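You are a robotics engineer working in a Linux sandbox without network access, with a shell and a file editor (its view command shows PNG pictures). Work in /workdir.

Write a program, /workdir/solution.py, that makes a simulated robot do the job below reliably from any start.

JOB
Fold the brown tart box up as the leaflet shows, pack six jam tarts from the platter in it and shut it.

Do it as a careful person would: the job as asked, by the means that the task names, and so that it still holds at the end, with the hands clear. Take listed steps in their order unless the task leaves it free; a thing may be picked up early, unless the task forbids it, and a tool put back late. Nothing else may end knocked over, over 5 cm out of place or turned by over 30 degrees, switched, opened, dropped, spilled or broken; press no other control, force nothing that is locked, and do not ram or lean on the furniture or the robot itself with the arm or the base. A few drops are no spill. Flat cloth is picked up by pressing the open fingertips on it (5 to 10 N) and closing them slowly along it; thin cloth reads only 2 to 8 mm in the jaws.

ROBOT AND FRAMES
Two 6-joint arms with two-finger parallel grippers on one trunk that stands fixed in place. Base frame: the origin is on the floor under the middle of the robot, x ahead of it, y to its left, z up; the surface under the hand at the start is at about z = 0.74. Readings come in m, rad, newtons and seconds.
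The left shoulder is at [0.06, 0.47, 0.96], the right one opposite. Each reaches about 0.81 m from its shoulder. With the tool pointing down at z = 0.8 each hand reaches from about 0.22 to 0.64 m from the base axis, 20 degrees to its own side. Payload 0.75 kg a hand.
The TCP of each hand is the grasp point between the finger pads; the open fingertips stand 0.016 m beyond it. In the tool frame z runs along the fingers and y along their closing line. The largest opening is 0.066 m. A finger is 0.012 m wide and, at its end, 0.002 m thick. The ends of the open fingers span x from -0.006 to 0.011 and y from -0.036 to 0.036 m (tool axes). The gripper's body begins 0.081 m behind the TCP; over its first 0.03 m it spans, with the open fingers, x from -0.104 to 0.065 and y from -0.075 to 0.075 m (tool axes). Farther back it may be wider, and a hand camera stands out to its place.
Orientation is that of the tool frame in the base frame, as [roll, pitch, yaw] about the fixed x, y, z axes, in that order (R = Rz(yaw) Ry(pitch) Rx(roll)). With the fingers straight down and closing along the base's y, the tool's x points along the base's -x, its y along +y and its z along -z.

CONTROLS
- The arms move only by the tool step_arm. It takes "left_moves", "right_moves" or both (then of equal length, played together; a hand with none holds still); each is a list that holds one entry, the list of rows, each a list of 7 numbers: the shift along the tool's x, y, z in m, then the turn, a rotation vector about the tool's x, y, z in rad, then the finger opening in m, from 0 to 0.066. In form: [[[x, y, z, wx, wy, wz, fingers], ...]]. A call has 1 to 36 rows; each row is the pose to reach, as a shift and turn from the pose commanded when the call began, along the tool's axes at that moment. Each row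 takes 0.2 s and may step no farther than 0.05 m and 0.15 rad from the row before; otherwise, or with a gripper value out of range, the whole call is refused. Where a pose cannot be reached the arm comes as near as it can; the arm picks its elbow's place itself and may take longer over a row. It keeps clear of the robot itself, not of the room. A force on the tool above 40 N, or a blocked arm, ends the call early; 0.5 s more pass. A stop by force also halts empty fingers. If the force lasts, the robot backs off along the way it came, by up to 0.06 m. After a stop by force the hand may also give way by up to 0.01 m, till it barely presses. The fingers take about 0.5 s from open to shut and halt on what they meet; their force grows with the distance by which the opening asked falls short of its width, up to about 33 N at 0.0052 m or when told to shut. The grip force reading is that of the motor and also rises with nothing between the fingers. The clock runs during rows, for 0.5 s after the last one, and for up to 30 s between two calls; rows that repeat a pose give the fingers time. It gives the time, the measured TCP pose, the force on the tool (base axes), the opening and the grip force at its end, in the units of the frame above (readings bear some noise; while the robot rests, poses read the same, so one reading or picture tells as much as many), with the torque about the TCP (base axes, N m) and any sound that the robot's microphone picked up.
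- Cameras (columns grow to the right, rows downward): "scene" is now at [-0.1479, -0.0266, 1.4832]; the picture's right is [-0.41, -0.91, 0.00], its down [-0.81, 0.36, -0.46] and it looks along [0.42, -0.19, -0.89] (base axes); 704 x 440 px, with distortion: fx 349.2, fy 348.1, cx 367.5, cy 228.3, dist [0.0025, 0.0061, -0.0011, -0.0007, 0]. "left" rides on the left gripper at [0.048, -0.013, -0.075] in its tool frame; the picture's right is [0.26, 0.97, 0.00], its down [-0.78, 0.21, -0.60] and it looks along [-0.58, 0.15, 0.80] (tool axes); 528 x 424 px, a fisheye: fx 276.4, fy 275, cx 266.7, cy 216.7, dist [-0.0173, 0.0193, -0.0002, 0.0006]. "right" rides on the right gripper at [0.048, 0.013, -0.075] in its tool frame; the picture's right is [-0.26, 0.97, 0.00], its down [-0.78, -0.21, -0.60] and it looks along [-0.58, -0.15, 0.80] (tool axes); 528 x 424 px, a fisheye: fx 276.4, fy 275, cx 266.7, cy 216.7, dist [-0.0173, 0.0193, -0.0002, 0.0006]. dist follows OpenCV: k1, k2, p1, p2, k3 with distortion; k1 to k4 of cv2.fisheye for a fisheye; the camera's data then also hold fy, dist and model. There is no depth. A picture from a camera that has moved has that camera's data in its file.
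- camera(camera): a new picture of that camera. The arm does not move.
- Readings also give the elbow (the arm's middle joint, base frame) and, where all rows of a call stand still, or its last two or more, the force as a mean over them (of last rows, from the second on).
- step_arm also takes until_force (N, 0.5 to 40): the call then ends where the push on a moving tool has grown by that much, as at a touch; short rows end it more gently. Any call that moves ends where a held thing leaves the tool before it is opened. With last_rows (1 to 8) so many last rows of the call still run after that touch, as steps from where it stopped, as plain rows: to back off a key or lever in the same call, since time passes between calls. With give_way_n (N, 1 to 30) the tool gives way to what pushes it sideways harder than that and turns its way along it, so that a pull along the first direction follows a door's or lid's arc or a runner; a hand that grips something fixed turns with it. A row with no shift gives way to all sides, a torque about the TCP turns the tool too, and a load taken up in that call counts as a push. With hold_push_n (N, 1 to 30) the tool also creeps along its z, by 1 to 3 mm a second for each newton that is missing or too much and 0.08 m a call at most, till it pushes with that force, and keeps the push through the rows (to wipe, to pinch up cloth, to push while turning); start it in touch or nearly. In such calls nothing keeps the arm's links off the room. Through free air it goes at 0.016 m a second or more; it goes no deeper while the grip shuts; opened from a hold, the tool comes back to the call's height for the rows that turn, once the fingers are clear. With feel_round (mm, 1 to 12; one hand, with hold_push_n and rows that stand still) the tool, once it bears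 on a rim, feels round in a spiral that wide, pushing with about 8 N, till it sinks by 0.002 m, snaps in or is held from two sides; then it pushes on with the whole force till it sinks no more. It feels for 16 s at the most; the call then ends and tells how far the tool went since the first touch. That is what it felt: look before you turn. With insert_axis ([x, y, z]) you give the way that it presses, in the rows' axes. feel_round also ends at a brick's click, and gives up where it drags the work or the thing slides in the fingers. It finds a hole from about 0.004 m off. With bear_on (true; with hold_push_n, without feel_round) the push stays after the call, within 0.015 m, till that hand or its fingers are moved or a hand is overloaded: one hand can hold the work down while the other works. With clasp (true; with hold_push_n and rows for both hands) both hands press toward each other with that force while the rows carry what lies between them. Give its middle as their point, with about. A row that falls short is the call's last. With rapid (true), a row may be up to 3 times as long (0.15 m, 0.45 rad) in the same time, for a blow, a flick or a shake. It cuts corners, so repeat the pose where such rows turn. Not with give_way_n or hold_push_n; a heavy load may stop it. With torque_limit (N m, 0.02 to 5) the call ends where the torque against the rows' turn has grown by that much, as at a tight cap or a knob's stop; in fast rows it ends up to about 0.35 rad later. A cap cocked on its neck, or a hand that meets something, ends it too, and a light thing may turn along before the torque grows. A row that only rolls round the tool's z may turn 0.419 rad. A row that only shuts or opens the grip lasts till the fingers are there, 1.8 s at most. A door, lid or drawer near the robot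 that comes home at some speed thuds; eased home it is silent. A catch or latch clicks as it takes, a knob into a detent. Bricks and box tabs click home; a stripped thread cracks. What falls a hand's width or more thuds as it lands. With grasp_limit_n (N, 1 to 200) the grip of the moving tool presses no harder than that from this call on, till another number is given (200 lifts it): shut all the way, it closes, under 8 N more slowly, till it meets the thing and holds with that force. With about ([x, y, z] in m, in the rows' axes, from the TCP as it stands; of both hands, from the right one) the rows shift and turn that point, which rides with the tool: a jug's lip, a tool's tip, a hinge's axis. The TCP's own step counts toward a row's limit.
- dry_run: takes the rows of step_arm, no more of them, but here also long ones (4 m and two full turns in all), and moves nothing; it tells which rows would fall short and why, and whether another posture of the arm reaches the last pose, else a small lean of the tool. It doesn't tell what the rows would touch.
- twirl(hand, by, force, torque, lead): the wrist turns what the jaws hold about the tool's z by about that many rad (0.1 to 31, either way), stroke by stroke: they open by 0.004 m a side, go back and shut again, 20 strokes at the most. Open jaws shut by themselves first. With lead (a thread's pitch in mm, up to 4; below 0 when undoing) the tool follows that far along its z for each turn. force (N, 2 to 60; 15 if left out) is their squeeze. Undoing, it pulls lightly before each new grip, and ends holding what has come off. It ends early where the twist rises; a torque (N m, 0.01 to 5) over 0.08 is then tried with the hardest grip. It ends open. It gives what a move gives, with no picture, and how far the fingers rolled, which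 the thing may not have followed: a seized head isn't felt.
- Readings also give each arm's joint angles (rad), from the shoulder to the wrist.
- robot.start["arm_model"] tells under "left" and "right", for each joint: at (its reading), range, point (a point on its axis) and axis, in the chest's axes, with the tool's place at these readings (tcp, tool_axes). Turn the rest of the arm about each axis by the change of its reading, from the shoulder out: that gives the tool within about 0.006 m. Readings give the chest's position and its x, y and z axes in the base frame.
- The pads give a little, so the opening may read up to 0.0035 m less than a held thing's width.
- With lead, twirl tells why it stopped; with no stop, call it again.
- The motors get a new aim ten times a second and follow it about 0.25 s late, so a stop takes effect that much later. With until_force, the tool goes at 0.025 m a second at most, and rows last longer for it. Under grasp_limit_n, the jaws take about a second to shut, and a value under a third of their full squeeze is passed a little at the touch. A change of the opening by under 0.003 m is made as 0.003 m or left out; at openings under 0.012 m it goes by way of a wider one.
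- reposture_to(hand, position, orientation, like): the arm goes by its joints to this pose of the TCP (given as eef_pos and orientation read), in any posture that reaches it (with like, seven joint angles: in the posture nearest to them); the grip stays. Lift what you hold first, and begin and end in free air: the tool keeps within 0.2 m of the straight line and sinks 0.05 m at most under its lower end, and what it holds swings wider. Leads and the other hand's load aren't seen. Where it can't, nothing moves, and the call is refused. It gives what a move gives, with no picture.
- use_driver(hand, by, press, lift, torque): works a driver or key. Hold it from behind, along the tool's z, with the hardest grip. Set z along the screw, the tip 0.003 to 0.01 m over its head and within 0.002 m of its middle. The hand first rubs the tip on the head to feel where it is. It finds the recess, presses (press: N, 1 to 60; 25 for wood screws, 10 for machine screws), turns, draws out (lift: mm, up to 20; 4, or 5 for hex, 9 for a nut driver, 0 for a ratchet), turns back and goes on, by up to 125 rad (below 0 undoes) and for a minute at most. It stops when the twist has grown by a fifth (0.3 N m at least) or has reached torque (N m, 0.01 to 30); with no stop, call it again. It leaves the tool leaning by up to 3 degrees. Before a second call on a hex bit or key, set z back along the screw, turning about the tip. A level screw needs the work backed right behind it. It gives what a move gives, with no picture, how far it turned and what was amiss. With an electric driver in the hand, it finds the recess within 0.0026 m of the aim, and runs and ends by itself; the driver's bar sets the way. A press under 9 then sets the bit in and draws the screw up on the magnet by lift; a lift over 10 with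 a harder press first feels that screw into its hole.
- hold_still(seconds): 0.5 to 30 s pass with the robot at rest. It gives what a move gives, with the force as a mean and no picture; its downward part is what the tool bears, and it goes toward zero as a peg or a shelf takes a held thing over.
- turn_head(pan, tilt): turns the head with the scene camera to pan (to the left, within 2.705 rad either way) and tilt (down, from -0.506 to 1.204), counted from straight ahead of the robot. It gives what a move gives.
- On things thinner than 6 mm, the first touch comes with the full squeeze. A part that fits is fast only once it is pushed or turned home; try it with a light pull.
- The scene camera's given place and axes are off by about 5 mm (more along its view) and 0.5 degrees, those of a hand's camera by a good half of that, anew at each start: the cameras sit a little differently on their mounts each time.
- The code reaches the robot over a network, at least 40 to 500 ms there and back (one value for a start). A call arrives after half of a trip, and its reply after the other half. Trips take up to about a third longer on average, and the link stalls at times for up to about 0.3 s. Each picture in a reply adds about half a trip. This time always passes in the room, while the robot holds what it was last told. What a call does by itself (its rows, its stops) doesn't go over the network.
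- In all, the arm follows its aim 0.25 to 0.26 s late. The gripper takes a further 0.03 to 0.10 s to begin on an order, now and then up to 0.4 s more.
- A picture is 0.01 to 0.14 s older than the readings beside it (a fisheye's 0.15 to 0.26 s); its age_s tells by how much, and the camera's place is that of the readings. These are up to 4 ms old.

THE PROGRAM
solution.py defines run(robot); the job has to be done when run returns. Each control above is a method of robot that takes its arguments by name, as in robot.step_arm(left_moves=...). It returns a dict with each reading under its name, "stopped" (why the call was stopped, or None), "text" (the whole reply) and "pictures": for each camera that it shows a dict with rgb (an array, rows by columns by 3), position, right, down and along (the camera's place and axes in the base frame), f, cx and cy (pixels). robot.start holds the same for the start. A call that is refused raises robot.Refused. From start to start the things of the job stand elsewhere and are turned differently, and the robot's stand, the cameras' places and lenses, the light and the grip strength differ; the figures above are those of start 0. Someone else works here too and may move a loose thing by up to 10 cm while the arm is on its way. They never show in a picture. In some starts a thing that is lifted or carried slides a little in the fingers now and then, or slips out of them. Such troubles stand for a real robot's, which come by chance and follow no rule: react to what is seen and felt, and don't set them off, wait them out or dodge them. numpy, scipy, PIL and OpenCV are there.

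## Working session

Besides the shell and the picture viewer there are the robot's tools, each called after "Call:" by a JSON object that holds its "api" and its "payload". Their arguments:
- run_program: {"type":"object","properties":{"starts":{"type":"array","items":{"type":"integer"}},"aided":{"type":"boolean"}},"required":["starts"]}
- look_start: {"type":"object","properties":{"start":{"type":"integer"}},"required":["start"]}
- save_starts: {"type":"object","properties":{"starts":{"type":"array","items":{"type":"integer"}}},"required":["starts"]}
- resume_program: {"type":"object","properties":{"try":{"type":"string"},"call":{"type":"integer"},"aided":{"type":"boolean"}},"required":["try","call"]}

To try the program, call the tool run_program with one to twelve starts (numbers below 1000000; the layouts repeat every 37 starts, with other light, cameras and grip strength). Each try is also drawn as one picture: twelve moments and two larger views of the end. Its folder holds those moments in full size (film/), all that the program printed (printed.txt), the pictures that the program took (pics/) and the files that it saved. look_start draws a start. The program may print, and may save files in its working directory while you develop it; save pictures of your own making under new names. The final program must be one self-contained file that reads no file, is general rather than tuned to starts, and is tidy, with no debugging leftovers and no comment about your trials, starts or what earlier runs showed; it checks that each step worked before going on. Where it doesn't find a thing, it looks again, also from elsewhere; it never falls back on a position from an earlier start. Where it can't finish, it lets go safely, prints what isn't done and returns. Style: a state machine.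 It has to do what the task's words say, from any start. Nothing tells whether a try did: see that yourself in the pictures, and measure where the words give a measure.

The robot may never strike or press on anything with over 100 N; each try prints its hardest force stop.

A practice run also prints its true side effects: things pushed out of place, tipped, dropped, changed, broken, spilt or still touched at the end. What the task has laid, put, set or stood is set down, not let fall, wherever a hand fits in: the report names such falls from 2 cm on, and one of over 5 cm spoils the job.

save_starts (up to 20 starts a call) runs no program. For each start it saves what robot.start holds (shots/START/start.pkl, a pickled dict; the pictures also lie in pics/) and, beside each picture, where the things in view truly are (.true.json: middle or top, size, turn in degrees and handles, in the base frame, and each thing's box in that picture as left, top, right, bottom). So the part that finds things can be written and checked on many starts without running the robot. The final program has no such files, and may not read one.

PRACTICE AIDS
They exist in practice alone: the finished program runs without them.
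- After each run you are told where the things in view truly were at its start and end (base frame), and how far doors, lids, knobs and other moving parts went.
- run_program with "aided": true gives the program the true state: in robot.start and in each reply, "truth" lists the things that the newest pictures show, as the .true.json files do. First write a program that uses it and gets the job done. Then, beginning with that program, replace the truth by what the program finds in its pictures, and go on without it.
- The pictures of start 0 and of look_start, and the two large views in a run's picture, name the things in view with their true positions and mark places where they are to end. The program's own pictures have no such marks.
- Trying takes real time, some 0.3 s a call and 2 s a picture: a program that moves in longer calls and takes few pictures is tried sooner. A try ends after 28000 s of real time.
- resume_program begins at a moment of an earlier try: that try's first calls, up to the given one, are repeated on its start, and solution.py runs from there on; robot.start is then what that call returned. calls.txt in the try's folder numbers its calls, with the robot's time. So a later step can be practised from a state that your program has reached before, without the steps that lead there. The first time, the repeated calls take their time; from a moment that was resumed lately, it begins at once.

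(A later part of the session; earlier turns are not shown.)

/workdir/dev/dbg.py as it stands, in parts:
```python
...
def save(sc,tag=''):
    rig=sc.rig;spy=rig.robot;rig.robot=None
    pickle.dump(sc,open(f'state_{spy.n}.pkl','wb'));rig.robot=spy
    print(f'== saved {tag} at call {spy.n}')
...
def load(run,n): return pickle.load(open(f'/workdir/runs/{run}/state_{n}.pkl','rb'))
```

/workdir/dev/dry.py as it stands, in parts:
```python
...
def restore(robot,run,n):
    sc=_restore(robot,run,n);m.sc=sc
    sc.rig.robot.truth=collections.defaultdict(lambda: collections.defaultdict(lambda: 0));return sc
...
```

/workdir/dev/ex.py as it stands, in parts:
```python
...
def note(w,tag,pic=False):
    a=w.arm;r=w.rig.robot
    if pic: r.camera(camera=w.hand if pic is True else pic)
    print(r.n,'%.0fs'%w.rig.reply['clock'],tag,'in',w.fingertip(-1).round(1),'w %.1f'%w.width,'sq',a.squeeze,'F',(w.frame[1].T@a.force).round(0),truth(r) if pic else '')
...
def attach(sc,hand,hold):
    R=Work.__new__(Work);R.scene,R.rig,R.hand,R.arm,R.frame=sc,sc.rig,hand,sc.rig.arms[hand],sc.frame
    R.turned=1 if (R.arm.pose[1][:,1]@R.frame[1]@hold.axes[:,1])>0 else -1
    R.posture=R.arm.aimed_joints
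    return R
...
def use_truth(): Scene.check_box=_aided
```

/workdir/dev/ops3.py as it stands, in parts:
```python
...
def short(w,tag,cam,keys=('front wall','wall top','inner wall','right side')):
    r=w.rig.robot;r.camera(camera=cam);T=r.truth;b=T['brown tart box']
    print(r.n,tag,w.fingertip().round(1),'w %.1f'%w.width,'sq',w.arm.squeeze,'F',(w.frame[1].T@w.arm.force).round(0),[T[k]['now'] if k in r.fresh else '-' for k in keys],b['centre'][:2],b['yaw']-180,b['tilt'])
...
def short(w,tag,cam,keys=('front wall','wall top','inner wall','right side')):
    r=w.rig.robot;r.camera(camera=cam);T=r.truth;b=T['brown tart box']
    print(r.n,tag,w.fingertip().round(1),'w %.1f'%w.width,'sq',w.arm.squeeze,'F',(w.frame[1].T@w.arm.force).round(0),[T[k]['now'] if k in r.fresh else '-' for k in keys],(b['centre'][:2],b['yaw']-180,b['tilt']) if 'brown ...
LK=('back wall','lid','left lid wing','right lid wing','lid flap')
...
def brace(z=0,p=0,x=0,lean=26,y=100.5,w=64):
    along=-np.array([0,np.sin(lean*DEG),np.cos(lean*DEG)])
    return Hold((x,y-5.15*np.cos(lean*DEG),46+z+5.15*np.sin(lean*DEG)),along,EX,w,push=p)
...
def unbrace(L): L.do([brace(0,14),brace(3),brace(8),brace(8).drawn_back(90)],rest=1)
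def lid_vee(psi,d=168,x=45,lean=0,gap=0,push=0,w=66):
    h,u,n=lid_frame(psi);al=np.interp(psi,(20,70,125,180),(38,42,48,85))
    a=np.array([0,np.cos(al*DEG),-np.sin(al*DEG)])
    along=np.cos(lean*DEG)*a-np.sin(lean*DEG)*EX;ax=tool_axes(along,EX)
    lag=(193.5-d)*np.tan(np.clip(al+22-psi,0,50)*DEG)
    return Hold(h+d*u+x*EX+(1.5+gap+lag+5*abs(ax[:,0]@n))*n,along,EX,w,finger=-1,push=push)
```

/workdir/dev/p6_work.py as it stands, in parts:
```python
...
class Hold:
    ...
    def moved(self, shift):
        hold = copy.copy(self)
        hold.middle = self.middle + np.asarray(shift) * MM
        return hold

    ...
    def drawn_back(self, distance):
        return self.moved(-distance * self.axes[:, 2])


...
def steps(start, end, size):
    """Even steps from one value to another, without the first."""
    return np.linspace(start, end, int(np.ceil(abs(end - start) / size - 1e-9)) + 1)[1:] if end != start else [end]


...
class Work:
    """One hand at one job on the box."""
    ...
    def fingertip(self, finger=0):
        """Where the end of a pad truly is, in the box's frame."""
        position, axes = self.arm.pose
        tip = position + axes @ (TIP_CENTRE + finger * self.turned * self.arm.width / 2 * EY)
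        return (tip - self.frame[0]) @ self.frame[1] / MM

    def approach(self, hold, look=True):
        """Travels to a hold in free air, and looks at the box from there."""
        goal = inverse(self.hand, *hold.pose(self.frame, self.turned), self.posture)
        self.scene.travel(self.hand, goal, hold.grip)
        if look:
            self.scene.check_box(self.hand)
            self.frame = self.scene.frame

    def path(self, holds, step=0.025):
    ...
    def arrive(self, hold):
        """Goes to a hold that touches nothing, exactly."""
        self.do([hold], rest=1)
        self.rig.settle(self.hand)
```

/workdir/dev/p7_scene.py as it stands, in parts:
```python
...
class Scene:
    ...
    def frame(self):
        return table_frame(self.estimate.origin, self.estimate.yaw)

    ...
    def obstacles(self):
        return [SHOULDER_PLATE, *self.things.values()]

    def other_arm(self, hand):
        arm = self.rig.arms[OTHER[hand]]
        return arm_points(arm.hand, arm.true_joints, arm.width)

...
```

```bash
cd /workdir; cat dev/p5_room.py dev/p6_work.py dev/p7_scene.py dev/ex.py dev/dbg.py dev/dry.py
```

```text
# ---------------------------------------------------------------- keeping clear

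def lattice(low, high, spacing=25):
    """Points (m) over the faces of a block that is given in mm."""
    ticks = [np.linspace(a, b, int(abs(b - a) / spacing) + 2) for a, b in zip(low, high)]
    points = np.array(list(itertools.product(*ticks)))
    return points[((points == low) | (points == high)).any(1)] * MM


HAND_BODY = np.vstack([lattice((-21, -76, -99), (28, 76, -76)), lattice((-40, -28, -135), (10, 28, -99), 40),
                       lattice((-115, -22, -135), (-62, 22, -95)), lattice((42, -23, -92), (63, 23, -71), 50),
                       lattice((-25, -30, -215), (25, 30, -160), 60)])
FINGER = np.array([(x0 + (x1 - x0) * t, y0 + (y1 - y0) * t, 16.2 - 68.2 * t) for t in np.linspace(0, 1, 5)
                   for x0, x1 in ((-1, -29), (9.3, 26)) for y0, y1 in ((0, 4), (3, 26))]) * MM
TIP_CENTRE = np.array([4.15, 0, 16.2]) * MM
LINK_RADIUS = 0.035


def hand_points(position, axes, width):
    finger = FINGER + [0, width / 2, 0]
    return position + np.vstack([finger, finger * [1, -1, 1], HAND_BODY]) @ axes.T


def arm_points(hand, q, width):
    """Points over the hand and along the links, and how thick the arm is at each."""
    position, axes, joints, _ = chain(hand, q)
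    links = np.vstack([np.linspace(joints[1], joints[2], 5)[2:], np.linspace(joints[2], joints[3], 8)])
    points = np.vstack([hand_points(position, axes, width), links])
    return points, LINK_RADIUS * (np.arange(len(points)) >= len(points) - len(links))


class Block:
    """An obstacle."""

    def __init__(self, centre, axes, half):
        self.centre, self.axes, self.half = np.asarray(centre, float), axes, np.asarray(half, float)

    def distance(self, points):
        beyond = abs((points - self.centre) @ self.axes) - self.half
        return np.linalg.norm(np.maximum(beyond, 0), axis=-1) + np.minimum(beyond.max(-1), 0)


TABLE = Block((0, 0, TABLE_Z - 0.5), np.eye(3), (2, 2, 0.5))
SHOULDER_PLATE = Block((-0.115, 0, 0.832), np.eye(3), (0.3, 0.65, 0.013))


def box_blocks(poses):
    blocks = []
    for name, (r, t) in poses.items():
        low, high = PANELS[name].outline.min(0), PANELS[name].outline.max(0)
        blocks.append(Block(t + r @ [*(low + high) / 2, 0], r, [*(high - low) / 2, HALF_CARD]))
    return blocks


def clearance(hand, postures, width, blocks, other=None):
    """For each posture, how near the arm comes to the blocks and to the points of the other arm."""
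    arms = [arm_points(hand, q, width) for q in postures]
    points, thick = np.array([a[0] for a in arms]), arms[0][1]
    gaps = np.min([block.distance(points) for block in blocks], axis=0)
    if other is not None:
        apart, nearest = cKDTree(other[0]).query(points)
        gaps = np.minimum(gaps, apart - other[1][nearest] - 0.012)
    return (gaps - thick).min(1)


def wrist_postures(q):
    """A posture and the one with the wrist flipped that has the same pose."""
    return [q, np.r_[q[:3], wrap(q[3] + np.pi), -q[4], wrap(q[5] + np.pi)]]


def find_route(hand, start, goal, width, blocks, other):
    """A free way between two postures: direct, or drawn back or raised at the ends, or by way of a rest pose."""
    def lead_outs(q):
        position, axes = forward(hand, q)
        ways = [[]]
        for shift in (-0.05 * axes[:, 2], 0.07 * EZ, 0.07 * EZ - 0.05 * axes[:, 2], 0.16 * EZ,
                      0.14 * EZ - 0.08 * unit((position - shoulder(hand)) * [1, 1, 0])):
            way = follow(hand, q, line((position, axes), (position + shift, axes), 0.04))
            if way is not None and abs(np.diff([q] + way, axis=0)).max() < 0.5:
                ways.append(way)
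        return ways

    ends = clearance(hand, [start, goal], width, blocks, other)
    high = [inverse(hand, np.array([x, SIDE[hand] * y, 1.06]), DOWN) for x, y in ((0.33, 0.4), (0.3, 0.2))]
    routes = []
    for out, back, via in itertools.product(lead_outs(start), lead_outs(goal), [None] + high):
        a, b = ([start] + out)[-1], ([goal] + back)[-1]
        stops = [a, b] if via is None else [a, np.r_[via[:3], (a[3] + b[3]) / 2, via[4], (a[5] + b[5]) / 2], b]
        length = len(out) + len(back) + 9 * abs(np.diff(stops, axis=0)).max(1).sum()
        routes.append((length, out, stops, ([goal] + back)[-2::-1] if back else []))
    for _, out, stops, back in sorted(routes, key=lambda route: route[0]):
        route = out + [q for a, b in zip(stops, stops[1:]) for q in swing(hand, a, b)] + back
        steps = np.arange(len(route))
        needed = np.minimum(0.03, np.minimum(ends[0] + 0.004 * steps, ends[1] + 0.004 * steps[::-1]) - 0.002)
        if (clearance(hand, route, width, blocks, other) > needed).all():
            return route
    raise Trouble(f"the {hand} hand finds no free way")
# ---------------------------------------------------------------- working on the box
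# A hold is a place of the hand in the box's frame: in mm, with z counted from the table.

PIN = 32            # the push that pins the card to the table; friction in the joints takes about 12 N of it
FIRM = 200          # the hardest grip


class Hold:
    def __init__(self, point, along, closing, width, finger=0, grip=None, push=0):
        """`point` is the end of the pad ahead (1) or behind (-1) along `closing`, or the middle (0)."""
        self.axes = tool_axes(along, closing)
        self.middle = (np.asarray(point, float) - finger * width / 2 * self.axes[:, 1]) * MM
        self.width = width * MM
        self.grip = self.width if grip is None else grip * MM
        self.push = push

    def pose(self, frame, turned):
        axes = frame[1] @ self.axes * [turned, turned, 1]
        return frame[0] + frame[1] @ self.middle - axes @ TIP_CENTRE, axes

    def moved(self, shift):
        hold = copy.copy(self)
        hold.middle = self.middle + np.asarray(shift) * MM
        return hold

    def swung(self, pivot, turn):
        """The hold turned by a rotation vector about a point."""
        hold, pivot = copy.copy(self), np.asarray(pivot) * MM
        hold.axes, hold.middle = rot(turn) @ self.axes, pivot + rot(turn) @ (self.middle - pivot)
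        return hold

    def pushing(self, push):
        hold = copy.copy(self)
        hold.push = push
        return hold

    def drawn_back(self, distance):
        return self.moved(-distance * self.axes[:, 2])


class Seam:
    """The upright plane across a crease that lies on the table: u runs outward from the crease."""

    def __init__(self, x, y, out):
        self.origin, self.out = np.array([x, y, 0.0]), np.asarray(out, float)

    def point(self, u, z):
        return self.origin + u * self.out + z * EZ

    def toward(self, angle):
        return np.cos(angle * DEG) * self.out + np.sin(angle * DEG) * EZ

    def hold(self, u, z, lean, width, finger=-1, **options):
        """The inner fingertip at (u, z), with the hand leaning inward."""
        return Hold(self.point(u, z), self.toward(lean - 90), self.toward(lean), width, finger, **options)

    def on_flap(self, angle, radius, width, **options):
        """The fingers along the faces of the flap, with their ends at a radius from the crease."""
        return Hold(self.point(0, 1.5) + radius * self.toward(angle), -self.toward(angle),
                    self.toward(angle - 90), width, **options)


def steps(start, end, size):
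    """Even steps from one value to another, without the first."""
    return np.linspace(start, end, int(np.ceil(abs(end - start) / size - 1e-9)) + 1)[1:] if end != start else [end]


def table_frame(xy, yaw):
    return np.array([*xy[:2], TABLE_Z]), rot_z(yaw)


def best_posture(hand, holds, frame, blocks, other=None, near=None, ways=(1, -1)):
    """The way round and posture in which a hand gets through the holds best: (score, turned, joints)."""
    best = None
    for turned in ways:
        poses = [hold.pose(frame, turned) for hold in holds]
        if max(np.linalg.norm(p - WRIST_TO_TCP * r[:, 2] - shoulder(hand)) for p, r in poses) > 0.597:
            continue
        poses = poses[:1] + [pose for a, b in zip(poses, poses[1:]) for pose in line(a, b, 0.06, 0.18)]
        for q in wrist_postures(inverse(hand, *poses[0])):
            path = follow(hand, q, poses)
            if path is None or (np.array(path)[:, 4] * np.sign(q[4])).min() < 0.22:
                continue
            slack = min(map(joint_margin, path))
            gap = clearance(hand, path, max(hold.width for hold in holds), blocks, other).min()
            if slack > 0.03 and gap > 0.008:
                score = min(slack, 0.3) + 10 * min(gap, 0.035) - 0.1 * abs(np.array(path)[:, 3]).max()
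                score -= 0 if near is None else 0.04 * abs(q - near).max()
                if best is None or score > best[0]:
                    best = (score, turned, q)
    return best


class Work:
    """One hand at one job on the box."""

    def __init__(self, scene, hand, holds, ways=(1, -1)):
        self.scene, self.rig, self.hand = scene, scene.rig, hand
        self.arm = self.rig.arms[hand]
        self.frame = scene.frame
        best = best_posture(hand, holds, self.frame, scene.obstacles, scene.other_arm(hand), self.arm.aimed_joints, ways)
        if best is None:
            raise Trouble(f"the {hand} hand can't work where the box stands")
        _, self.turned, self.posture = best

    @property
    def width(self):
        return self.arm.width / MM

    def fingertip(self, finger=0):
        """Where the end of a pad truly is, in the box's frame."""
        position, axes = self.arm.pose
        tip = position + axes @ (TIP_CENTRE + finger * self.turned * self.arm.width / 2 * EY)
        return (tip - self.frame[0]) @ self.frame[1] / MM

    def approach(self, hold, look=True):
        """Travels to a hold in free air, and looks at the box from there."""
        goal = inverse(self.hand, *hold.pose(self.frame, self.turned), self.posture)
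        self.scene.travel(self.hand, goal, hold.grip)
        if look:
            self.scene.check_box(self.hand)
            self.frame = self.scene.frame

    def path(self, holds, step=0.025):
        poses, extras, last = [], [], self.arm.aimed_pose
        for hold in holds:
            poses += line(last, hold.pose(self.frame, self.turned), step, 0.12)
            push = hold.push if np.isscalar(hold.push) else self.frame[1] @ hold.push
            extras += [(hold.grip, push)] * (len(poses) - len(extras))
            last = poses[-1]
        joints = follow(self.hand, self.arm.aimed_joints, poses)
        if joints is None:
            raise Trouble(f"the {self.hand} hand can't reach its work")
        return [(q, *extra) for q, extra in zip(joints, extras)]

    def do(self, holds, squeeze=FIRM, rest=0, step=0.025):
        """Goes through the holds.  Returns False if it stopped because a held thing left the fingers."""
        stopped = self.rig.play({self.hand: self.path(holds, step)}, rest, grasp_limit_n=squeeze)
        if stopped and "left the tool" not in stopped:
            raise Trouble(f"the {self.hand} hand was stopped ({stopped})")
        return not stopped

    def arrive(self, hold):
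        """Goes to a hold that touches nothing, exactly."""
        self.do([hold], rest=1)
        self.rig.settle(self.hand)
# ---------------------------------------------------------------- what stands on the table

class Scene:
    """The box, the things around it, and the ways between them."""

    def __init__(self, rig):
        self.rig, self.estimate = rig, rig.estimate
        self.things = {}

    @property
    def frame(self):
        return table_frame(self.estimate.origin, self.estimate.yaw)

    @property
    def obstacles(self):
        return [SHOULDER_PLATE, *self.things.values()]

    def other_arm(self, hand):
        arm = self.rig.arms[OTHER[hand]]
        return arm_points(arm.hand, arm.true_joints, arm.width)

    def travel(self, hand, goal, grip=None):
        arm = self.rig.arms[hand]
        blocks = self.obstacles + [TABLE] + box_blocks(self.estimate.poses())
        route = find_route(hand, arm.aimed_joints, goal, max(arm.width, grip or 0), blocks, self.other_arm(hand))
        stopped = self.rig.play({hand: [(q, grip, 0) for q in route]}, rest=2, grasp_limit_n=FIRM)
        if stopped:
            raise Trouble(f"the {hand} hand was stopped on its way ({stopped})")

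    def check_box(self, hand):
        self.estimate.loosen_box(0.004, 0.012)
        picture = self.rig.picture(hand)
        self.estimate.fit(picture)
        return picture
from dbg import *
def cam_pose(hand,eye,target,up):
    s=-SIDE[hand];v=unit([-0.2,-0.15*s,0.9]);d=unit(target-eye)
    A=tool_axes(v,EY);B=tool_axes(d,up);R=B@A.T
    return eye-R@np.array([.048,.013*s,-.075]),R
HOME={h:inverse(h,np.array([.33,.45*SIDE[h],1.05]),DOWN) for h in HANDS}
def calibrate(sc,h,views):
    rig=sc.rig;e=rig.estimate;a=rig.arms[h]
    for eye,tg,tw in views:
        P,R=cam_pose(h,e.origin+e.axes@eye,e.origin+e.axes@tg,rot_z(tw)@EY)
        sc.travel(h,inverse(h,P,R));p=rig.picture(h);nf=e.fit_fingers(p,a.width);sh=e.fit(p)
        print(nf,round(sh,2),len(p.matched),e.x[OFFSETS[h]]/DEG,e.x[MOUNT[h]][:3]/MM,e.origin/MM,round(e.yaw/DEG,2))
RV=(((0,-.1,.3),(0,-.08,0),0),((-.1,.08,.2),(0,.06,0),.6),((.08,-.0,.17),(0,.04,0),-.6),((-.05,-.25,.2),(0,-.2,0),1.3))
LV=(((0,.28,.24),(0,.08,0),0),((-.06,.22,.2),(0,.1,0),.7),((-.07,.27,.17),(0,.1,0),-.5))
def begin(robot):
    rig=Rig(Spy(robot));sc=Scene(rig);e=rig.estimate
    for h in HANDS: rig.reposture(h,HOME[h])
    p=rig.picture('scene');s,xy,yaw=find_flat_blank(p);e.put_box(xy,yaw,.012,.04);print(s,e.fit(p))
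    t=rig.robot.truth['platter'];sc.things['platter']=Block([*t['centre'][:2],.755],rot_z(t['yaw']*DEG),(.085,.135,.02))
    return sc
def guess(sc,fold,deg,sp=10): sc.estimate.forget(ANGLE[fold],deg*DEG,sp*DEG)
def angles(sc): return {k:round(float(sc.estimate.angle(k)/DEG),1) for k in FOLDS if abs(sc.estimate.angle(k))>.005}
def note(w,tag,pic=False):
    a=w.arm;r=w.rig.robot
    if pic: r.camera(camera=w.hand if pic is True else pic)
    print(r.n,'%.0fs'%w.rig.reply['clock'],tag,'in',w.fingertip(-1).round(1),'w %.1f'%w.width,'sq',a.squeeze,'F',(w.frame[1].T@a.force).round(0),truth(r) if pic else '')
_cb=Scene.check_box
def _check(self,hand):
    p=_cb(self,hand);keep(self.rig,p,'loc');self.last=None
    print('   look',self.rig.robot.n,'%.2f'%(p.matched.mean() if hasattr(p,'matched') else -1),self.estimate.origin[:2]/MM,round(self.estimate.yaw/DEG,1),angles(self),'|',truth(self.rig.robot));return p
Scene.check_box=_check
def attach(sc,hand,hold):
    R=Work.__new__(Work);R.scene,R.rig,R.hand,R.arm,R.frame=sc,sc.rig,hand,sc.rig.arms[hand],sc.frame
    R.turned=1 if (R.arm.pose[1][:,1]@R.frame[1]@hold.axes[:,1])>0 else -1
    R.posture=R.arm.aimed_joints
    return R
GAUGE=np.array([-.001,.007])
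def record(sc,p,tag=''):
    r=sc.rig.robot
    pickle.dump(dict(camera=p.camera,data=p.data,joints=p.joints,tool=p.tool,x=sc.estimate.x.copy(),cov=sc.estimate.cov.copy(),truth=copy.deepcopy(r.truth),fresh=list(r.fresh),arms={h:(a.joints,a.width) for h,a in sc.rig.arms.items()}),open(f'rec_{r.n:03d}_{p.camera}.pkl','wb'))
def aid(sc):
    r=sc.rig.robot;e=sc.estimate
    if 'brown tart box' in r.fresh:
        b=r.truth['brown tart box'];e.put_box(np.array(b['centre'][:2])+GAUGE,wrap(b['yaw']-180,360)*DEG,.002,.01)
    for k in r.fresh:
        if k in TN: guess(sc,TN[k],r.truth[k]['now'],1)
def _aided(self,hand):
    for c in dict.fromkeys(('scene',hand)):
        p=self.rig.picture(c);aid(self);record(self,p)
    print('   aided',self.rig.robot.n,truth(self.rig.robot));return p
def use_truth(): Scene.check_box=_aided
from lib import *
import time
class Spy:
    """Wraps the robot: counts calls, keeps truth."""
    def __init__(s,robot,n=0): s._r=robot;s.n=n;s.start=robot.start;s.Refused=robot.Refused;s.truth={};s.note(robot.start)
    def note(s,r):
        for t in r.get('truth') or []: s.truth[t['name'].replace('brown tart box ','')]=t
        s.fresh=[t['name'].replace('brown tart box ','') for t in r.get('truth') or []]
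    def __getattr__(s,k):
        f=getattr(s._r,k)
        def g(**a):
            r=f(**a);s.n+=1;s.note(r)
            ex=[l for l in r['text'].split('\n') if any(w in l for w in('sound','click','thud','stopped','reach','heard'))]
            if ex: print('   !',s.n,k,ex)
            return r
        return g
TN={'left side':'far side','right side':'near side','left front ear':'far front ear','right front ear':'near front ear','left back ear':'far back ear','right back ear':'near back ear','front wall':'front','wall top':'top','inner wall':'inner','back wall':'back','lid':'lid','lid flap':'flap','left lid wing':'far wing','right lid wing':'near wing'}
def truth(spy):
    s=' '.join(f"{TN[k]}={spy.truth[k]['now']:.1f}" for k in spy.fresh if k in TN and abs(spy.truth[k]['now'])>.25)
    if 'brown tart box' in spy.fresh: b=spy.truth['brown tart box'];s+=f" box={b['centre'][:2]} {wrap(b['yaw']-180,360)} tilt {b['tilt']}"
    return s
def save(sc,tag=''):
    rig=sc.rig;spy=rig.robot;rig.robot=None
    pickle.dump(sc,open(f'state_{spy.n}.pkl','wb'));rig.robot=spy
    print(f'== saved {tag} at call {spy.n}')
def restore(robot,run,n):
    sc=pickle.load(open(f'/workdir/runs/{run}/state_{n}.pkl','rb'));sc.rig.robot=Spy(robot,n);return sc
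def keep(rig,pic,tag):
    cv2.imwrite(f'o{rig.robot.n:03d}_{tag}.png',overlay(pic)[...,::-1])
def why(hand,holds,frame,blocks,other=None):
    for turned in (1,-1):
        poses=[h.pose(frame,turned) for h in holds]
        reach=max(np.linalg.norm(p-WRIST_TO_TCP*r[:,2]-shoulder(hand)) for p,r in poses)
        poses=poses[:1]+[pose for a,b in zip(poses,poses[1:]) for pose in line(a,b,.06,.18)]
        for q in wrist_postures(inverse(hand,*poses[0])):
            P=[];qq=q
            for p in poses: qq=inverse(hand,*p,qq);P.append(qq)
            P=np.array(P);m=np.minimum(P-JOINT_MIN,JOINT_MAX-P).min(0)
            print(hand,turned,'reach %.3f'%reach,'q4 %.2f..%.2f'%(P[:,4].min(),P[:,4].max()),'margin',m,'gaps',np.array([clearance(hand,P,max(h.width for h in holds),[b]).min() for b in blocks])/MM,'' if other is None else 'other %.0f'%(clearance(hand,P,.06,[Block((0,0,-9),np.eye(3),(1,1,1))],other).min()/MM))
def load(run,n): return pickle.load(open(f'/workdir/runs/{run}/state_{n}.pkl','rb'))
"""Runs an experiment's solution.py against a purely kinematic robot: catches reach and route failures."""
import sys,os,runpy,collections
sys.path.insert(0,'/workdir/dev');os.chdir('/tmp')
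import dbg,ex
from dbg import *
class Mock:
    start={};Refused=Exception;sc=None;clock=0
    def reply(s):
        r={'stopped':None,'text':'','clock':s.clock,'pictures':{}}
        for h,a in s.sc.rig.arms.items():
            p,R=forward(h,a.aim)
            r.update({h+'_eef_pos':p,h+'_orientation':Rotation.from_matrix(R).as_euler('xyz'),h+'_joint angles':np.insert(a.aim,2,0),h+'_ft_force':[0,0,0],h+'_torque':[0,0,0],h+'_grip_width':max(a.grip,.002),h+'_gripper_force':0})
        return r
    def step_arm(s,**a): s.clock+=.7+.2*len((a.get('left_moves') or a.get('right_moves'))[0]);return s.reply()
    def __getattr__(s,k): return lambda **a: s.reply()
m=Mock();_restore=dbg.restore
def restore(robot,run,n):
    sc=_restore(robot,run,n);m.sc=sc
    sc.rig.robot.truth=collections.defaultdict(lambda: collections.defaultdict(lambda: 0));return sc
dbg.restore=ex.restore=restore
ex.use_truth=lambda: None
Scene.check_box=lambda s,h: None
runpy.run_path(sys.argv[1] if len(sys.argv)>1 else '/workdir/solution.py')['run'](m)
print('DRY OK, %.0f s'%m.clock)
```

```bash
cd /workdir; cat > /tmp/a.py <<'E'
from ops3 import *
sc=load('117_start3',362)
for lean in (26,20):
  for x in (0,-20,-40):
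    print(lean,x);why('left',[brace(x=x,lean=lean).drawn_back(70),brace(x=x,lean=lean)],sc.frame,sc.obstacles)
print(sc.frame[0],sc.estimate.yaw/DEG,sc.things.keys())
E
cd dev; python - < /tmp/a.py; grep -n "def fold_held" -A22 ops2.py | tail -26; grep -n "def on_panel" -A8 ops2.py|tail -10; grep -n "def now" -A3 ops2.py; grep -n "def between" -A8 ops2.py
```

```text
26 0
left 1 reach 0.601 q4 1.13..1.15 margin [2.13 0.02 0.16 2.71 1.04 2.18] gaps [106.    82.82 156.21 221.08 105.31 202.96 121.02  71.98] 
left 1 reach 0.601 q4 -1.15..-1.13 margin [2.13 0.02 0.16 0.24 0.68 0.73] gaps [106.    82.82 156.21 221.08 105.31 202.96 121.02  71.98] 
left -1 reach 0.595 q4 1.09..1.11 margin [2.14 0.07 0.28 2.7  1.08 0.77] gaps [113.75  78.59 120.95 168.47  97.1  142.72  73.65  65.27] 
left -1 reach 0.595 q4 -1.11..-1.09 margin [2.14 0.07 0.28 0.25 0.72 2.15] gaps [113.75  78.59 120.95 168.47  97.1  142.72  73.65  65.27] 
26 -20
left 1 reach 0.587 q4 1.03..1.06 margin [2.11 0.13 0.39 2.7  1.13 2.18] gaps [123.26  82.32 168.89 230.   115.84 204.24 123.67  77.23] 
left 1 reach 0.587 q4 -1.06..-1.03 margin [2.11 0.13 0.39 0.25 0.77 0.75] gaps [123.26  82.32 168.89 230.   115.84 204.24 123.67  77.23] 
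left -1 reach 0.582 q4 1.00..1.03 margin [2.11 0.16 0.46 2.69 1.16 0.78] gaps [127.63  78.16 137.09 180.12 110.23 144.68  78.18  70.05] 
left -1 reach 0.582 q4 -1.03..-1.00 margin [2.11 0.16 0.46 0.26 0.8  2.15] gaps [127.63  78.16 137.09 180.12 110.23 144.68  78.18  70.05] 
26 -40
left 1 reach 0.574 q4 0.96..1.00 margin [2.08 0.21 0.54 2.7  1.19 2.18] gaps [122.16  83.32 179.64 240.25 127.36 207.46 129.4   86.87] 
left 1 reach 0.574 q4 -1.00..-0.96 margin [2.08 0.21 0.54 0.26 0.83 0.75] gaps [122.16  83.32 179.64 240.25 127.36 207.46 129.4   86.87] 
left -1 reach 0.569 q4 0.92..0.97 margin [2.09 0.23 0.6  2.69 1.22 0.78] gaps [122.14  78.48 154.13 193.15 125.18 149.32  87.19  79.72] 
left -1 reach 0.569 q4 -0.97..-0.92 margin [2.09 0.23 0.6  0.27 0.86 2.16] gaps [122.14  78.48 154.13 193.15 125.18 149.32  87.19  79.72] 
20 0
left 1 reach 0.617 q4 1.36..1.47 margin [ 2.11 -0.1  -0.1   2.82  0.72  2.32] gaps [ 87.97  77.67 163.02 226.05 110.68 205.38 124.9   80.76] 
left 1 reach 0.617 q4 -1.47..-1.36 margin [ 2.11 -0.1  -0.1   0.14  0.36  0.64] gaps [ 87.97  77.67 163.02 226.05 110.68 205.38 124.9   80.76] 
left -1 reach 0.611 q4 1.34..1.36 margin [ 2.12 -0.11 -0.1   2.81  0.83  0.65] gaps [ 87.34  78.83 132.92 178.36 103.32 152.43  88.71  80.84] 
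left -1 reach 0.611 q4 -1.36..-1.34 margin [ 2.12 -0.11 -0.1   0.14  0.47  2.27] gaps [ 87.34  78.83 132.92 178.36 103.32 152.43  88.71  80.84] 
20 -20
left 1 reach 0.604 q4 1.25..1.28 margin [ 2.08 -0.02  0.06  2.81  0.91  2.29] gaps [100.43  84.15 176.5  238.8  122.94 214.2  133.62  86.49] 
left 1 reach 0.604 q4 -1.28..-1.25 margin [ 2.08 -0.02  0.06  0.14  0.55  0.64] gaps [100.43  84.15 176.5  238.8  122.94 214.2  133.62  86.49] 
left -1 reach 0.598 q4 1.19..1.22 margin [2.09 0.06 0.22 2.81 0.97 0.67] gaps [112.11  81.45 146.86 190.42 115.73 157.37  93.91  84.78] 
left -1 reach 0.598 q4 -1.22..-1.19 margin [2.09 0.06 0.22 0.15 0.61 2.27] gaps [112.11  81.45 146.86 190.42 115.73 157.37  93.91  84.78] 
20 -40
left 1 reach 0.591 q4 1.14..1.18 margin [2.06 0.12 0.33 2.81 1.01 2.3 ] gaps [121.06  85.13 188.51 248.69 134.17 217.27 138.94  95.02] 
left 1 reach 0.591 q4 -1.18..-1.14 margin [2.06 0.12 0.33 0.14 0.65 0.64] gaps [121.06  85.13 188.51 248.69 134.17 217.27 138.94  95.02] 
left -1 reach 0.585 q4 1.09..1.15 margin [2.07 0.16 0.42 2.81 1.04 0.67] gaps [122.12  82.31 162.88 202.79 130.05 161.65 101.53  87.27] 
left -1 reach 0.585 q4 -1.15..-1.09 margin [2.07 0.16 0.42 0.15 0.68 2.28] gaps [122.12  82.31 162.88 202.79 130.05 161.65 101.53  87.27] 
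[ 0.41 -0.19  0.74] -5.0 dict_keys(['platter', 0, 1, 2, 3, 4, 5])
122:def fold_held(sc,panel,point,along,keys,show=True):
123-    def G(A,width=3,grip=0): return on_panel(panel,A,np.array(point,float),np.array(along,float),EZ,width,grip=grip)
124-    def plan(A):
125-        out=[]
126-        for k in keys: out.append(between(A,k));A=out[-1][-1]
127-        return out
128-    A=now(sc);op=G(A,28,28)
129-    w=Work(sc,'right',[op.drawn_back(50),op]+[G(B) for leg in plan(A) for B in leg[::-4][::-1]])
130-    w.approach(op.drawn_back(50));A=now(sc);op=G(A,28,28)
131-    w.arrive(op);note(w,'open',True)
132-    w.do([G(A)]*4,rest=1);note(w,'grip',True)
133-    for leg,k in zip(plan(A),keys):
134-        w.do([G(B) for B in leg],rest=1);note(w,str(k),True)
135-    B=leg[-1];op=G(B,28,28)
136-    w.do([op]*3+[op.drawn_back(50)],rest=2)
137-    for k in set().union(*keys): guess(sc,k,B[k],7)
138-    sc.estimate.loosen_box(.004,.015);sc.check_box('right')
139-def twist(sc,s,lean=10,most=130,up=45):
140-    n=('far' if s>0 else 'near')+' wing';b=now(sc)['back']
141-    fold_held(sc,n,(s*(WING_X+26),-310,0),(-s*np.sin(lean*DEG),np.cos(lean*DEG),0),[{'back':up},{n:70},{n:most},{n:70},{'back':b}])
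142-def press_over2(sc,seam,length,angle,most,rho=25,inset=40):
143-    P=np.array([-inset,3.])
144-    def at(a,push=PIN,z=3.5,extra=0):
15:def on_panel(name,angles,point,along,closing,width,**o):
16-    r,t=panel_poses(HALF_CARD*EZ,np.eye(3),{k:v*DEG for k,v in angles.items()})[name]
17-    return Hold(t/MM+r@point,r@along,r@closing,width,**o)
18-def wing_hold(s,back,lid,angle,lean,width,out=0,r=27,depth=12,**o):
19-    name=('far' if s>0 else 'near')+' wing'
20-    along=np.array([-s*np.sin(lean*DEG),np.cos(lean*DEG),0])
21-    return on_panel(name,{'back':back,'lid':lid,name:angle},np.array([s*(WING_X+r),-322+depth,0])-out*along,along,EZ,width,**o)
22-def sweep2(sc,sx,sy,pin,path,back,rest):
23-    n=('far' if sx>0 else 'near')+(' front ear' if sy>0 else ' back ear')
100:def now(sc): return {k:sc.estimate.angle(k)/DEG for k in FOLDS}
101-def between(A,B,size=6):
102-    n=max(1,int(np.ceil(sum(abs(B[k]-A[k]) for k in B)/size)))
103-    return [{**A,**{k:A[k]+(B[k]-A[k])*i/n for k in B}} for i in range(1,n+1)]
101:def between(A,B,size=6):
102-    n=max(1,int(np.ceil(sum(abs(B[k]-A[k]) for k in B)/size)))
103-    return [{**A,**{k:A[k]+(B[k]-A[k])*i/n for k in B}} for i in range(1,n+1)]
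104-def vee_hold(sc,s,side,angle,extra=0,r=34,d=34,height=26):
105-    n='far' if s>0 else 'near'
106-    P=panel_poses(HALF_CARD*EZ,np.eye(3),{n+' side':side*DEG,n+' back ear':angle*DEG})
107-    def at(name,y): return P[name][1]/MM+P[name][0]@[s*(SIDE_X+height),y,-1.5]
108-    a,b=at(n+' side',-EAR_Y+d),at(n+' back ear',-EAR_Y-r)
109-    up=P[n+' side'][0]@[s,0,0];apex=at(n+' side',-EAR_Y);c=unit(b-a)
```

```bash
cd /workdir; cat >> dev/ops3.py <<'E'
def brace(z=0,p=0,x=-20,lean=26,y=100.5,w=64):
    along=-np.array([0,np.sin(lean*DEG),np.cos(lean*DEG)])
    return Hold((x,y-5.15*np.cos(lean*DEG),46+z+5.15*np.sin(lean*DEG)),along,EX,w,push=p)
def left_brace(sc,p=34):
    L=Work(sc,'left',[brace().drawn_back(70),brace()],(-1,))
    L.approach(brace().drawn_back(70),look=False);L.arrive(brace(7));L.do([brace(2),brace(0,p/2),brace(0,p),brace(0,p)],rest=1);note(L,'brace');print(L.fingertip(1).round(1))
    return L
E
python dev/dry.py | tail -30
```

```text
[12.  95.9 48.2]
== saved  at call 367
370 22s open in [ 117.8 -302.6   56.2] w 28.0 sq 0 F [0. 0. 0.] 
372 24s grip in [ 117.8 -298.6   68.6] w 2.0 sq 0 F [0. 0. 0.] 
374 26s {'back': 45, 'far wing': 10} in [ 117.6 -259.9  136.9] w 2.0 sq 0 F [0. 0. 0.] 
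376 30s {'far wing': 106} in [  85.6 -246.4  154. ] w 2.0 sq 0 F [0. 0. 0.] 
378 33s {'far wing': 54, 'back': np.float64(24.5)} in [ 107.9 -292.1   89. ] w 2.0 sq 0 F [0. 0. 0.] 
382 41s open in [-117.8 -302.6   56.2] w 28.0 sq 0 F [0. 0. 0.] 
384 42s grip in [-117.8 -298.6   68.6] w 2.0 sq 0 F [0. 0. 0.] 
386 44s {'back': 45, 'near wing': 10} in [-117.6 -259.9  136.9] w 2.0 sq 0 F [0. 0. 0.] 
388 49s {'near wing': 112} in [ -83.  -246.9  153.4] w 2.0 sq 0 F [0. 0. 0.] 
390 52s {'near wing': 56, 'back': np.float64(24.5)} in [-107.2 -292.    89.5] w 2.0 sq 0 F [0. 0. 0.] 
394 59s open in [  20.  -345.5   69.8] w 28.0 sq 0 F [0. 0. 0.] 
396 60s grip in [  20.  -341.5   82.2] w 2.0 sq 0 F [0. 0. 0.] 
398 63s {'flap': 40} in [  20.  -335.2   91.6] w 2.0 sq 0 F [0. 0. 0.] 
400 65s {'back': 10, 'flap': 75} in [  20.  -341.9   35.6] w 2.0 sq 0 F [0. 0. 0.] 
402 68s {'flap': 122} in [  20.  -328.9   33.7] w 2.0 sq 0 F [0. 0. 0.] 
404 71s {'flap': 70} in [  20.  -343.3   35.2] w 2.0 sq 0 F [0. 0. 0.] 
408 in [ -84.7 -255.    10.3] w 66.0 sq 0 F [0. 0. 0.] ['-', '-', '-', '-', '-'] 
411 176 [ -59.4 -255.     4.4] w 15.3 sq 0 F [0. 0. 0.] ['-', '-', '-', '-', '-'] 
413 free [ -81.1 -255.    97.1] w 60.3 sq 0 F [0. 0. 0.] ['-', '-', '-', '-', '-'] 
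416 in [  -0.  -331.4   10.3] w 66.0 sq 0 F [0. 0. 0.] ['-', '-', '-', '-', '-'] 
419 180 [  -0.  -306.     3.5] w 15.0 sq 0 F [0. 0. 0.] ['-', '-', '-', '-', '-'] 
421 free [  -0.  -327.8   97.1] w 60.2 sq 0 F [0. 0. 0.] ['-', '-', '-', '-', '-'] 
== saved  at call 421
425 grip [ 103.6 -256.1    4.4] w 2.0 sq 0 F [0. 0. 0.] ['-', '-', '-', '-', '-'] 
427 up [  95.3 -100.6  156.6] w 2.0 sq 0 F [0. 0. 0.] ['-', '-', '-', '-', '-'] 
428 131s left in [-52.   95.9  48.3] w 64.0 sq 0 F [0. 0. 0.] 
== saved  at call 428
DRY OK, 131 s
```

Call:
{"api": "resume_program", "payload": {"try": "117_start3", "call": 362, "aided": true}}

```text
start 3: the program ran to its end; ended at 698 s after 94 calls; force stops 0; side effects: tart box roll is still touched; picture: runs/130_start3/film.png
truly, at the start (base frame, m): brown tart box middle [0.439, -0.214, 0.742], turned 173.0 degrees; jam tart middle [0.573, 0.11, 0.761], turned 18.0 degrees; brown tart box inside top [0.438, -0.215, 0.743], turned 173.0 degrees; jam tart middle [0.577, 0.196, 0.761], turned 42.0 degrees; jam tart middle [0.566, 0.018, 0.761], turned 32.0 degrees; jam tart middle [0.491, 0.204, 0.761], turned 78.0 degrees; jam tart middle [0.486, 0.11, 0.761], turned 1.0 degrees; jam tart middle [0.483, 0.027, 0.761], turned 43.0 degrees; brown tart box front wall middle [0.454, -0.091, 0.742], turned to -0.1 degrees (shut 90.0, open 0.0); brown tart box right front ear middle [0.338, -0.074, 0.742], turned to 0.0 degrees (shut 90.0, open 0.0); brown tart box wall top middle [0.458, -0.067, 0.742], turned to -0.0 degrees (shut 90.0, open 0.0); brown tart box right side middle [0.321, -0.198, 0.742], turned to 0.0 degrees (shut 90.0, open 0.0); brown tart box inner wall middle [0.461, -0.042,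 0.742], turned to -0.0 degrees (shut 90.0, open 0.0); brown tart box left front ear middle [0.572, -0.104, 0.742], turned to 0.0 degrees (shut 90.0, open 0.0); brown tart box left side middle [0.556, -0.229, 0.742], turned to 0.0 degrees (shut 90.0, open 0.0); platter middle [0.529, 0.111, 0.745], turned -3.0 degrees
truly, at the end (base frame, m): brown tart box middle [0.406, -0.201, 0.742], turned 174.0 degrees; brown tart box inside top [0.406, -0.202, 0.743], turned 174.0 degrees; jam tart middle [0.579, 0.2, 0.761], turned 41.0 degrees; jam tart middle [0.565, 0.023, 0.761], turned 31.0 degrees; jam tart middle [0.493, 0.209, 0.761], turned 77.0 degrees; jam tart middle [0.487, 0.116, 0.761], turned 1.0 degrees; jam tart middle [0.483, 0.033, 0.761], turned 43.0 degrees; brown tart box wall top middle [0.417, -0.103, 0.784], turned to 90.7 degrees (shut 90.0, open 0.0); brown tart box front wall middle [0.417, -0.099, 0.763], turned to 89.3 degrees (shut 90.0, open 0.0); brown tart box inner wall middle [0.417, -0.106, 0.763], turned to 88.3 degrees (shut 90.0, open 0.0); brown tart box left lid wing middle [0.482, -0.443, 0.8], turned to 53.5 degrees (shut 90.0, open 0.0); brown tart box right side middle [0.31, -0.19, 0.763], turned to 89.3 degrees (shut 90.0, open 0.0); brown tart box lid flap middle [0.371, -0.517, 0.833], turned to 94.5 degrees (shut 90.0, open 0.0); brown tart box lid middle [0.38, -0.433, 0.787], turned to -1.0 degrees (shut 90.0, open 0.0); brown tart box left side middle [0.502, -0.211, 0.763], turned to 89.3 degrees (shut 90.0, open 0.0); brown tart box left back ear middle [0.467, -0.307, 0.763], turned to 88.8 degrees (shut 90.0, open 0.0)
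truly, parts that move: brown tart box front wall turns from 90 (shut) to 0 (open) degrees: -0.1 at the start, -0.1 to 90.7 on the way, 89.3 at the end; brown tart box right front ear turns from 90 (shut) to 0 (open) degrees: 0 at the start, -0.9 to 127.2 on the way, 89.5 at the end; brown tart box wall top turns from 90 (shut) to 0 (open) degrees: -0 at the start, -0 to 93.1 on the way, 90.7 at the end; brown tart box right side turns from 90 (shut) to 0 (open) degrees: 0 at the start, 0 to 135 on the way, 89.3 at the end; brown tart box inner wall turns from 90 (shut) to 0 (open) degrees: -0 at the start, -0 to 126.7 on the way, 88.3 at the end; brown tart box left front ear turns from 90 (shut) to 0 (open) degrees: 0 at the start, -6.8 to 126.9 on the way, 89.5 at the end; brown tart box left side turns from 90 (shut) to 0 (open) degrees: 0 at the start, -0.1 to 139.4 on the way, 89.3 at the end; brown tart box back wall turns from 90 (shut) to 0 (open) degrees: 0 at the start, -0.1 to 27.4 on the way, 24.5 at the end
 flap=-15.2 top=90.8 front=89.3 inner=88.3 near front ear=89.5 lid=-3.3 near side=89.4 far wing=53.1 box=[0.408, -0.199] -5.0 tilt 0
416 617s {'flap': 40} in [  20.1 -330.6  103.9] w 2.0 sq 33.2 F [ 2. -1.  0.] flap=37.6 top=90.8 front=89.3 inner=88.3 near front ear=89.5 far front ear=89.5 lid=-1.9 near side=89.4 box=[0.408, -0.199] -5.0 tilt 0
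418 620s {'back': 10, 'flap': 75} in [  19.9 -340.3   47.3] w 2.0 sq 33.0 F [-1. -1.  1.] flap=73.6 top=90.8 front=89.3 inner=88.3 lid=-1.9 far wing=53.1 near side=89.4 near wing=56.5 far side=89.4 box=[0.408, -0.2] -6.0 tilt 0
420 623s {'flap': 122} in [  18.9 -326.3   44.5] w 2.0 sq 33.5 F [-2.  0.  0.] flap=120.9 top=90.8 front=89.3 inner=88.3 lid=-1.8 far wing=53.1 near side=89.3 near wing=56.5 far side=89.4 box=[0.408, -0.2] -6.0 tilt 0
422 626s {'flap': 70} in [  18.5 -342.    45.6] w 1.8 sq 32.8 F [-3. -0.  1.] flap=70.2 top=90.8 front=89.3 inner=88.3 lid=-2.2 far wing=53.1 near side=89.3 near wing=56.5 far side=89.4 box=[0.407, -0.2] -6.0 tilt 0
   aided 425 top=90.8 front=89.3 inner=88.3 flap=62.4 far front ear=89.5 near side=89.3 lid=-2.2 far wing=53.1 far side=89.4 box=[0.407, -0.2] -6.0 tilt 0
428 in [ -85.8 -254.5   10.4] w 65.8 sq 0.1 F [ 0. -1.  3.] ['-', -2.8, '-', 56.5, 62.4] ([0.407, -0.2], -6.0, 0)
431 176 [ -60.6 -254.4    3.7] w 16.3 sq 4.4 F [-0.  1. 17.] ['-', 0.0, '-', 172.0, 62.4] ([0.407, -0.2], -6.0, 0)
433 free [ -81.2 -254.7   97.9] w 60.5 sq 0.0 F [ 1. -0. -3.] ['-', -0.4, '-', 92.3, 62.4] ([0.407, -0.2], -6.0, 0)
436 in [  -1.8 -332.9    9.4] w 66.0 sq 0.0 F [0. 1. 1.] ['-', -0.6, 53.1, 92.3, 62.4] ([0.407, -0.2], -6.0, 0)
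439 180 [  -1.8 -308.8    5.1] w 15.5 sq 1.9 F [-4. -2. 30.] ['-', -0.0, 53.1, 92.3, 172.0] ([0.407, -0.2], -6.0, 0)
441 free [  -0.  -326.5   98.2] w 59.7 sq 0.1 F [ 0.  0. -2.] ['-', -0.4, 53.1, 92.3, 94.5] ([0.407, -0.2], -6.0, 0)
   aided 443 top=90.8 front=89.3 inner=88.3 flap=94.5 lid=-0.4 near side=89.3 near wing=92.3 far wing=53.1 far side=89.3 box=[0.407, -0.2] -6.0 tilt 0
== saved  at call 443
451 grip [ 104.1 -255.1   20. ] w 1.8 sq 32.7 F [ 2.  1. 17.] ['-', -1.0, 53.1, '-', 94.5] ([0.406, -0.2], -6.0, 0)
453 up [ 96.2 -90.6 155.7] w 1.8 sq 33.0 F [-5. -5.  1.] ['-', 9.0, 78.0, '-', 94.5] ([0.407, -0.2], -6.0, 0)
   aided 456 top=90.7 front=89.3 inner=88.3 far wing=53.5 near side=89.3 flap=94.5 lid=-1.0 far side=89.3 far back ear=88.8 box=[0.406, -0.201] -6.0 tilt 0
456 697s left in [-53.7  97.2  48.9] w 64.5 sq 0.0 F [-1.  0. 22.] 
== saved  at call 456
```

```bash
cd /workdir; cat > solution.py <<'E'
import sys;sys.path.insert(0,'/workdir/dev')
from ops3 import *
def V(psi,gap=0,push=0):
    lean=np.interp(psi,(60,105,148,165),(0,25,25,0));x=np.interp(psi,(60,100,118,148,156,165),(45,48,30,30,40,20))
    return lid_vee(psi,168,x,lean,gap,push,np.interp(psi,(158,168),(66,30)))
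def run(robot):
    sc=restore(robot,'130_start3',456);r=sc.rig.robot;e=sc.estimate;use_truth()
    L=attach(sc,'left',brace())
    w=Work(sc,'right',[V(15).drawn_back(50)]+[V(p) for p in (15,50,90,118,148,165,180)])
    w.approach(V(15).drawn_back(50),look=False);w.arrive(V(15));short(w,'in','scene',LK)
    last=15
    for m in (90,118,132,148,160):
        w.do([V(p) for p in steps(last,m,4)],rest=1);short(w,'%d'%m,'right',LK);last=m
    save(sc)
    unbrace(L)
    w.do([V(p) for p in steps(last,180,4)]+[V(180,0,15)]*2,rest=1);short(w,'home','right',LK)
    w.do([V(180),V(180).moved([0,0,20]),V(180).moved([0,0,90])],rest=1);short(w,'off','right',LK)
    r.hold_still(seconds=15);short(w,'later','scene',LK);short(w,'later','right',LK)
E
python dev/dry.py | tail -30
```

```text
Traceback (most recent call last):
  File "/workdir/dev/dry.py", line 23, in <module>
    runpy.run_path(sys.argv[1] if len(sys.argv)>1 else '/workdir/solution.py')['run'](m)
    ~~~~~~~~~~~~~~~~~~~~~~~~~~~~~~~~~~~~~~~~~~~~~~~~~~~~~~~~~~~~~~~~~~~~~~~~~~~~~~~~~^^^
  File "/workdir/solution.py", line 9, in run
    w=Work(sc,'right',[V(15).drawn_back(50)]+[V(p) for p in (15,50,90,118,148,165,180)])
  File "/workdir/dev/p6_work.py", line 103, in __init__
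    raise Trouble(f"the {hand} hand can't work where the box stands")
lib.Trouble: the right hand can't work where the box stands
```

```bash
cd /workdir; cat > /tmp/a.py <<'E'
from ops3 import *
sc=load('130_start3',456)
def V(psi,gap=0,push=0):
    lean=np.interp(psi,(60,105,148,165),(0,25,25,0));x=np.interp(psi,(60,100,118,148,156,165),(45,48,30,30,40,20))
    return lid_vee(psi,168,x,lean,gap,push,np.interp(psi,(158,168),(66,30)))
for hs in ([V(15).drawn_back(50),V(15)],[V(15),V(50),V(90)],[V(90),V(118),V(148)],[V(148),V(165),V(180)]):
    why('right',hs,sc.frame,sc.obstacles[:2],sc.other_arm('right'));print()
E
cd dev; python - < /tmp/a.py
```

```text
right 1 reach 0.449 q4 1.27..1.38 margin [2.44 0.46 1.36 2.2  0.81 2.4 ] gaps [167.83 491.04] other 395
right 1 reach 0.449 q4 -1.38..-1.27 margin [2.44 0.46 1.36 0.69 0.45 0.52] gaps [167.83 491.04] other 395
right -1 reach 0.446 q4 1.27..1.38 margin [2.45 0.48 1.35 2.19 0.81 0.53] gaps [170.46 491.04] other 395
right -1 reach 0.446 q4 -1.38..-1.27 margin [2.45 0.48 1.35 0.69 0.45 2.39] gaps [170.46 491.04] other 395

right 1 reach 0.476 q4 1.27..1.49 margin [2.52 0.46 1.23 2.19 0.7  1.68] gaps [167.83 333.96] other 190
right 1 reach 0.476 q4 -1.49..-1.27 margin [2.52 0.46 1.23 0.71 0.34 0.52] gaps [167.83 333.96] other 190
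right -1 reach 0.479 q4 1.27..1.49 margin [2.53 0.48 1.22 2.18 0.7  0.53] gaps [170.46 333.96] other 190
right -1 reach 0.479 q4 -1.49..-1.27 margin [2.53 0.48 1.22 0.72 0.34 1.66] gaps [170.46 333.96] other 190

right 1 reach 0.541 q4 1.46..1.51 margin [2.64 0.45 0.83 2.25 0.68 1.2 ] gaps [166.7  161.63] other 37
right 1 reach 0.541 q4 -1.51..-1.46 margin [2.64 0.45 0.83 0.51 0.32 1.28] gaps [166.7  161.63] other 37
right -1 reach 0.545 q4 1.47..1.51 margin [2.62 0.44 0.8  2.24 0.68 1.3 ] gaps [165.47 161.63] other 37
right -1 reach 0.545 q4 -1.51..-1.47 margin [2.62 0.44 0.8  0.51 0.32 1.18] gaps [165.47 161.63] other 37

right 1 reach 0.541 q4 0.90..1.47 margin [2.36 0.45 0.83 2.45 0.72 0.73] gaps [166.7  114.34] other -9
right 1 reach 0.541 q4 -1.47..-0.90 margin [ 2.36  0.45  0.83 -0.02  0.36  1.76] gaps [166.7  114.34] other -9
right -1 reach 0.545 q4 0.92..1.48 margin [2.35 0.44 0.8  2.45 0.71 1.78] gaps [165.47 114.34] other -6
right -1 reach 0.545 q4 -1.48..-0.92 margin [ 2.35  0.44  0.8  -0.02  0.35  0.71] gaps [165.47 114.34] other -6
```

```bash
cd /workdir; sed -i 's/for p in (15,50,90,118,148,165,180)\])/for p in (15,50,90,118,148,158)])/; s/for m in (90,118,132,148,160)/for m in (90,118,132,148,158)/' solution.py; python dev/dry.py | tail -30
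```

```text
459 in [  78.  -314.    25.7] w 66.0 sq 0 F [0. 0. 0.] ['-', '-', '-', '-', '-'] 
461 90 [ 78.9 -99.8 206.3] w 66.0 sq 0 F [0. 0. 0.] ['-', '-', '-', '-', '-'] 
463 118 [ 59.9 -16.  184.5] w 66.0 sq 0 F [0. 0. 0.] ['-', '-', '-', '-', '-'] 
465 132 [ 59.9  17.5 160.3] w 66.0 sq 0 F [0. 0. 0.] ['-', '-', '-', '-', '-'] 
467 148 [ 59.9  46.1 123.1] w 66.0 sq 0 F [0. 0. 0.] ['-', '-', '-', '-', '-'] 
469 158 [ 68.   55.5 103.9] w 66.0 sq 0 F [0. 0. 0.] ['-', '-', '-', '-', '-'] 
== saved  at call 469
472 home [35.  66.4 46.8] w 30.0 sq 0 F [0. 0. 0.] ['-', '-', '-', '-', '-'] 
474 off [ 35.   66.4 136.8] w 30.0 sq 0 F [0. 0. 0.] ['-', '-', '-', '-', '-'] 
476 later [ 35.   66.4 136.8] w 30.0 sq 0 F [0. 0. 0.] ['-', '-', '-', '-', '-'] 
477 later [ 35.   66.4 136.8] w 30.0 sq 0 F [0. 0. 0.] ['-', '-', '-', '-', '-'] 
DRY OK, 23 s
```

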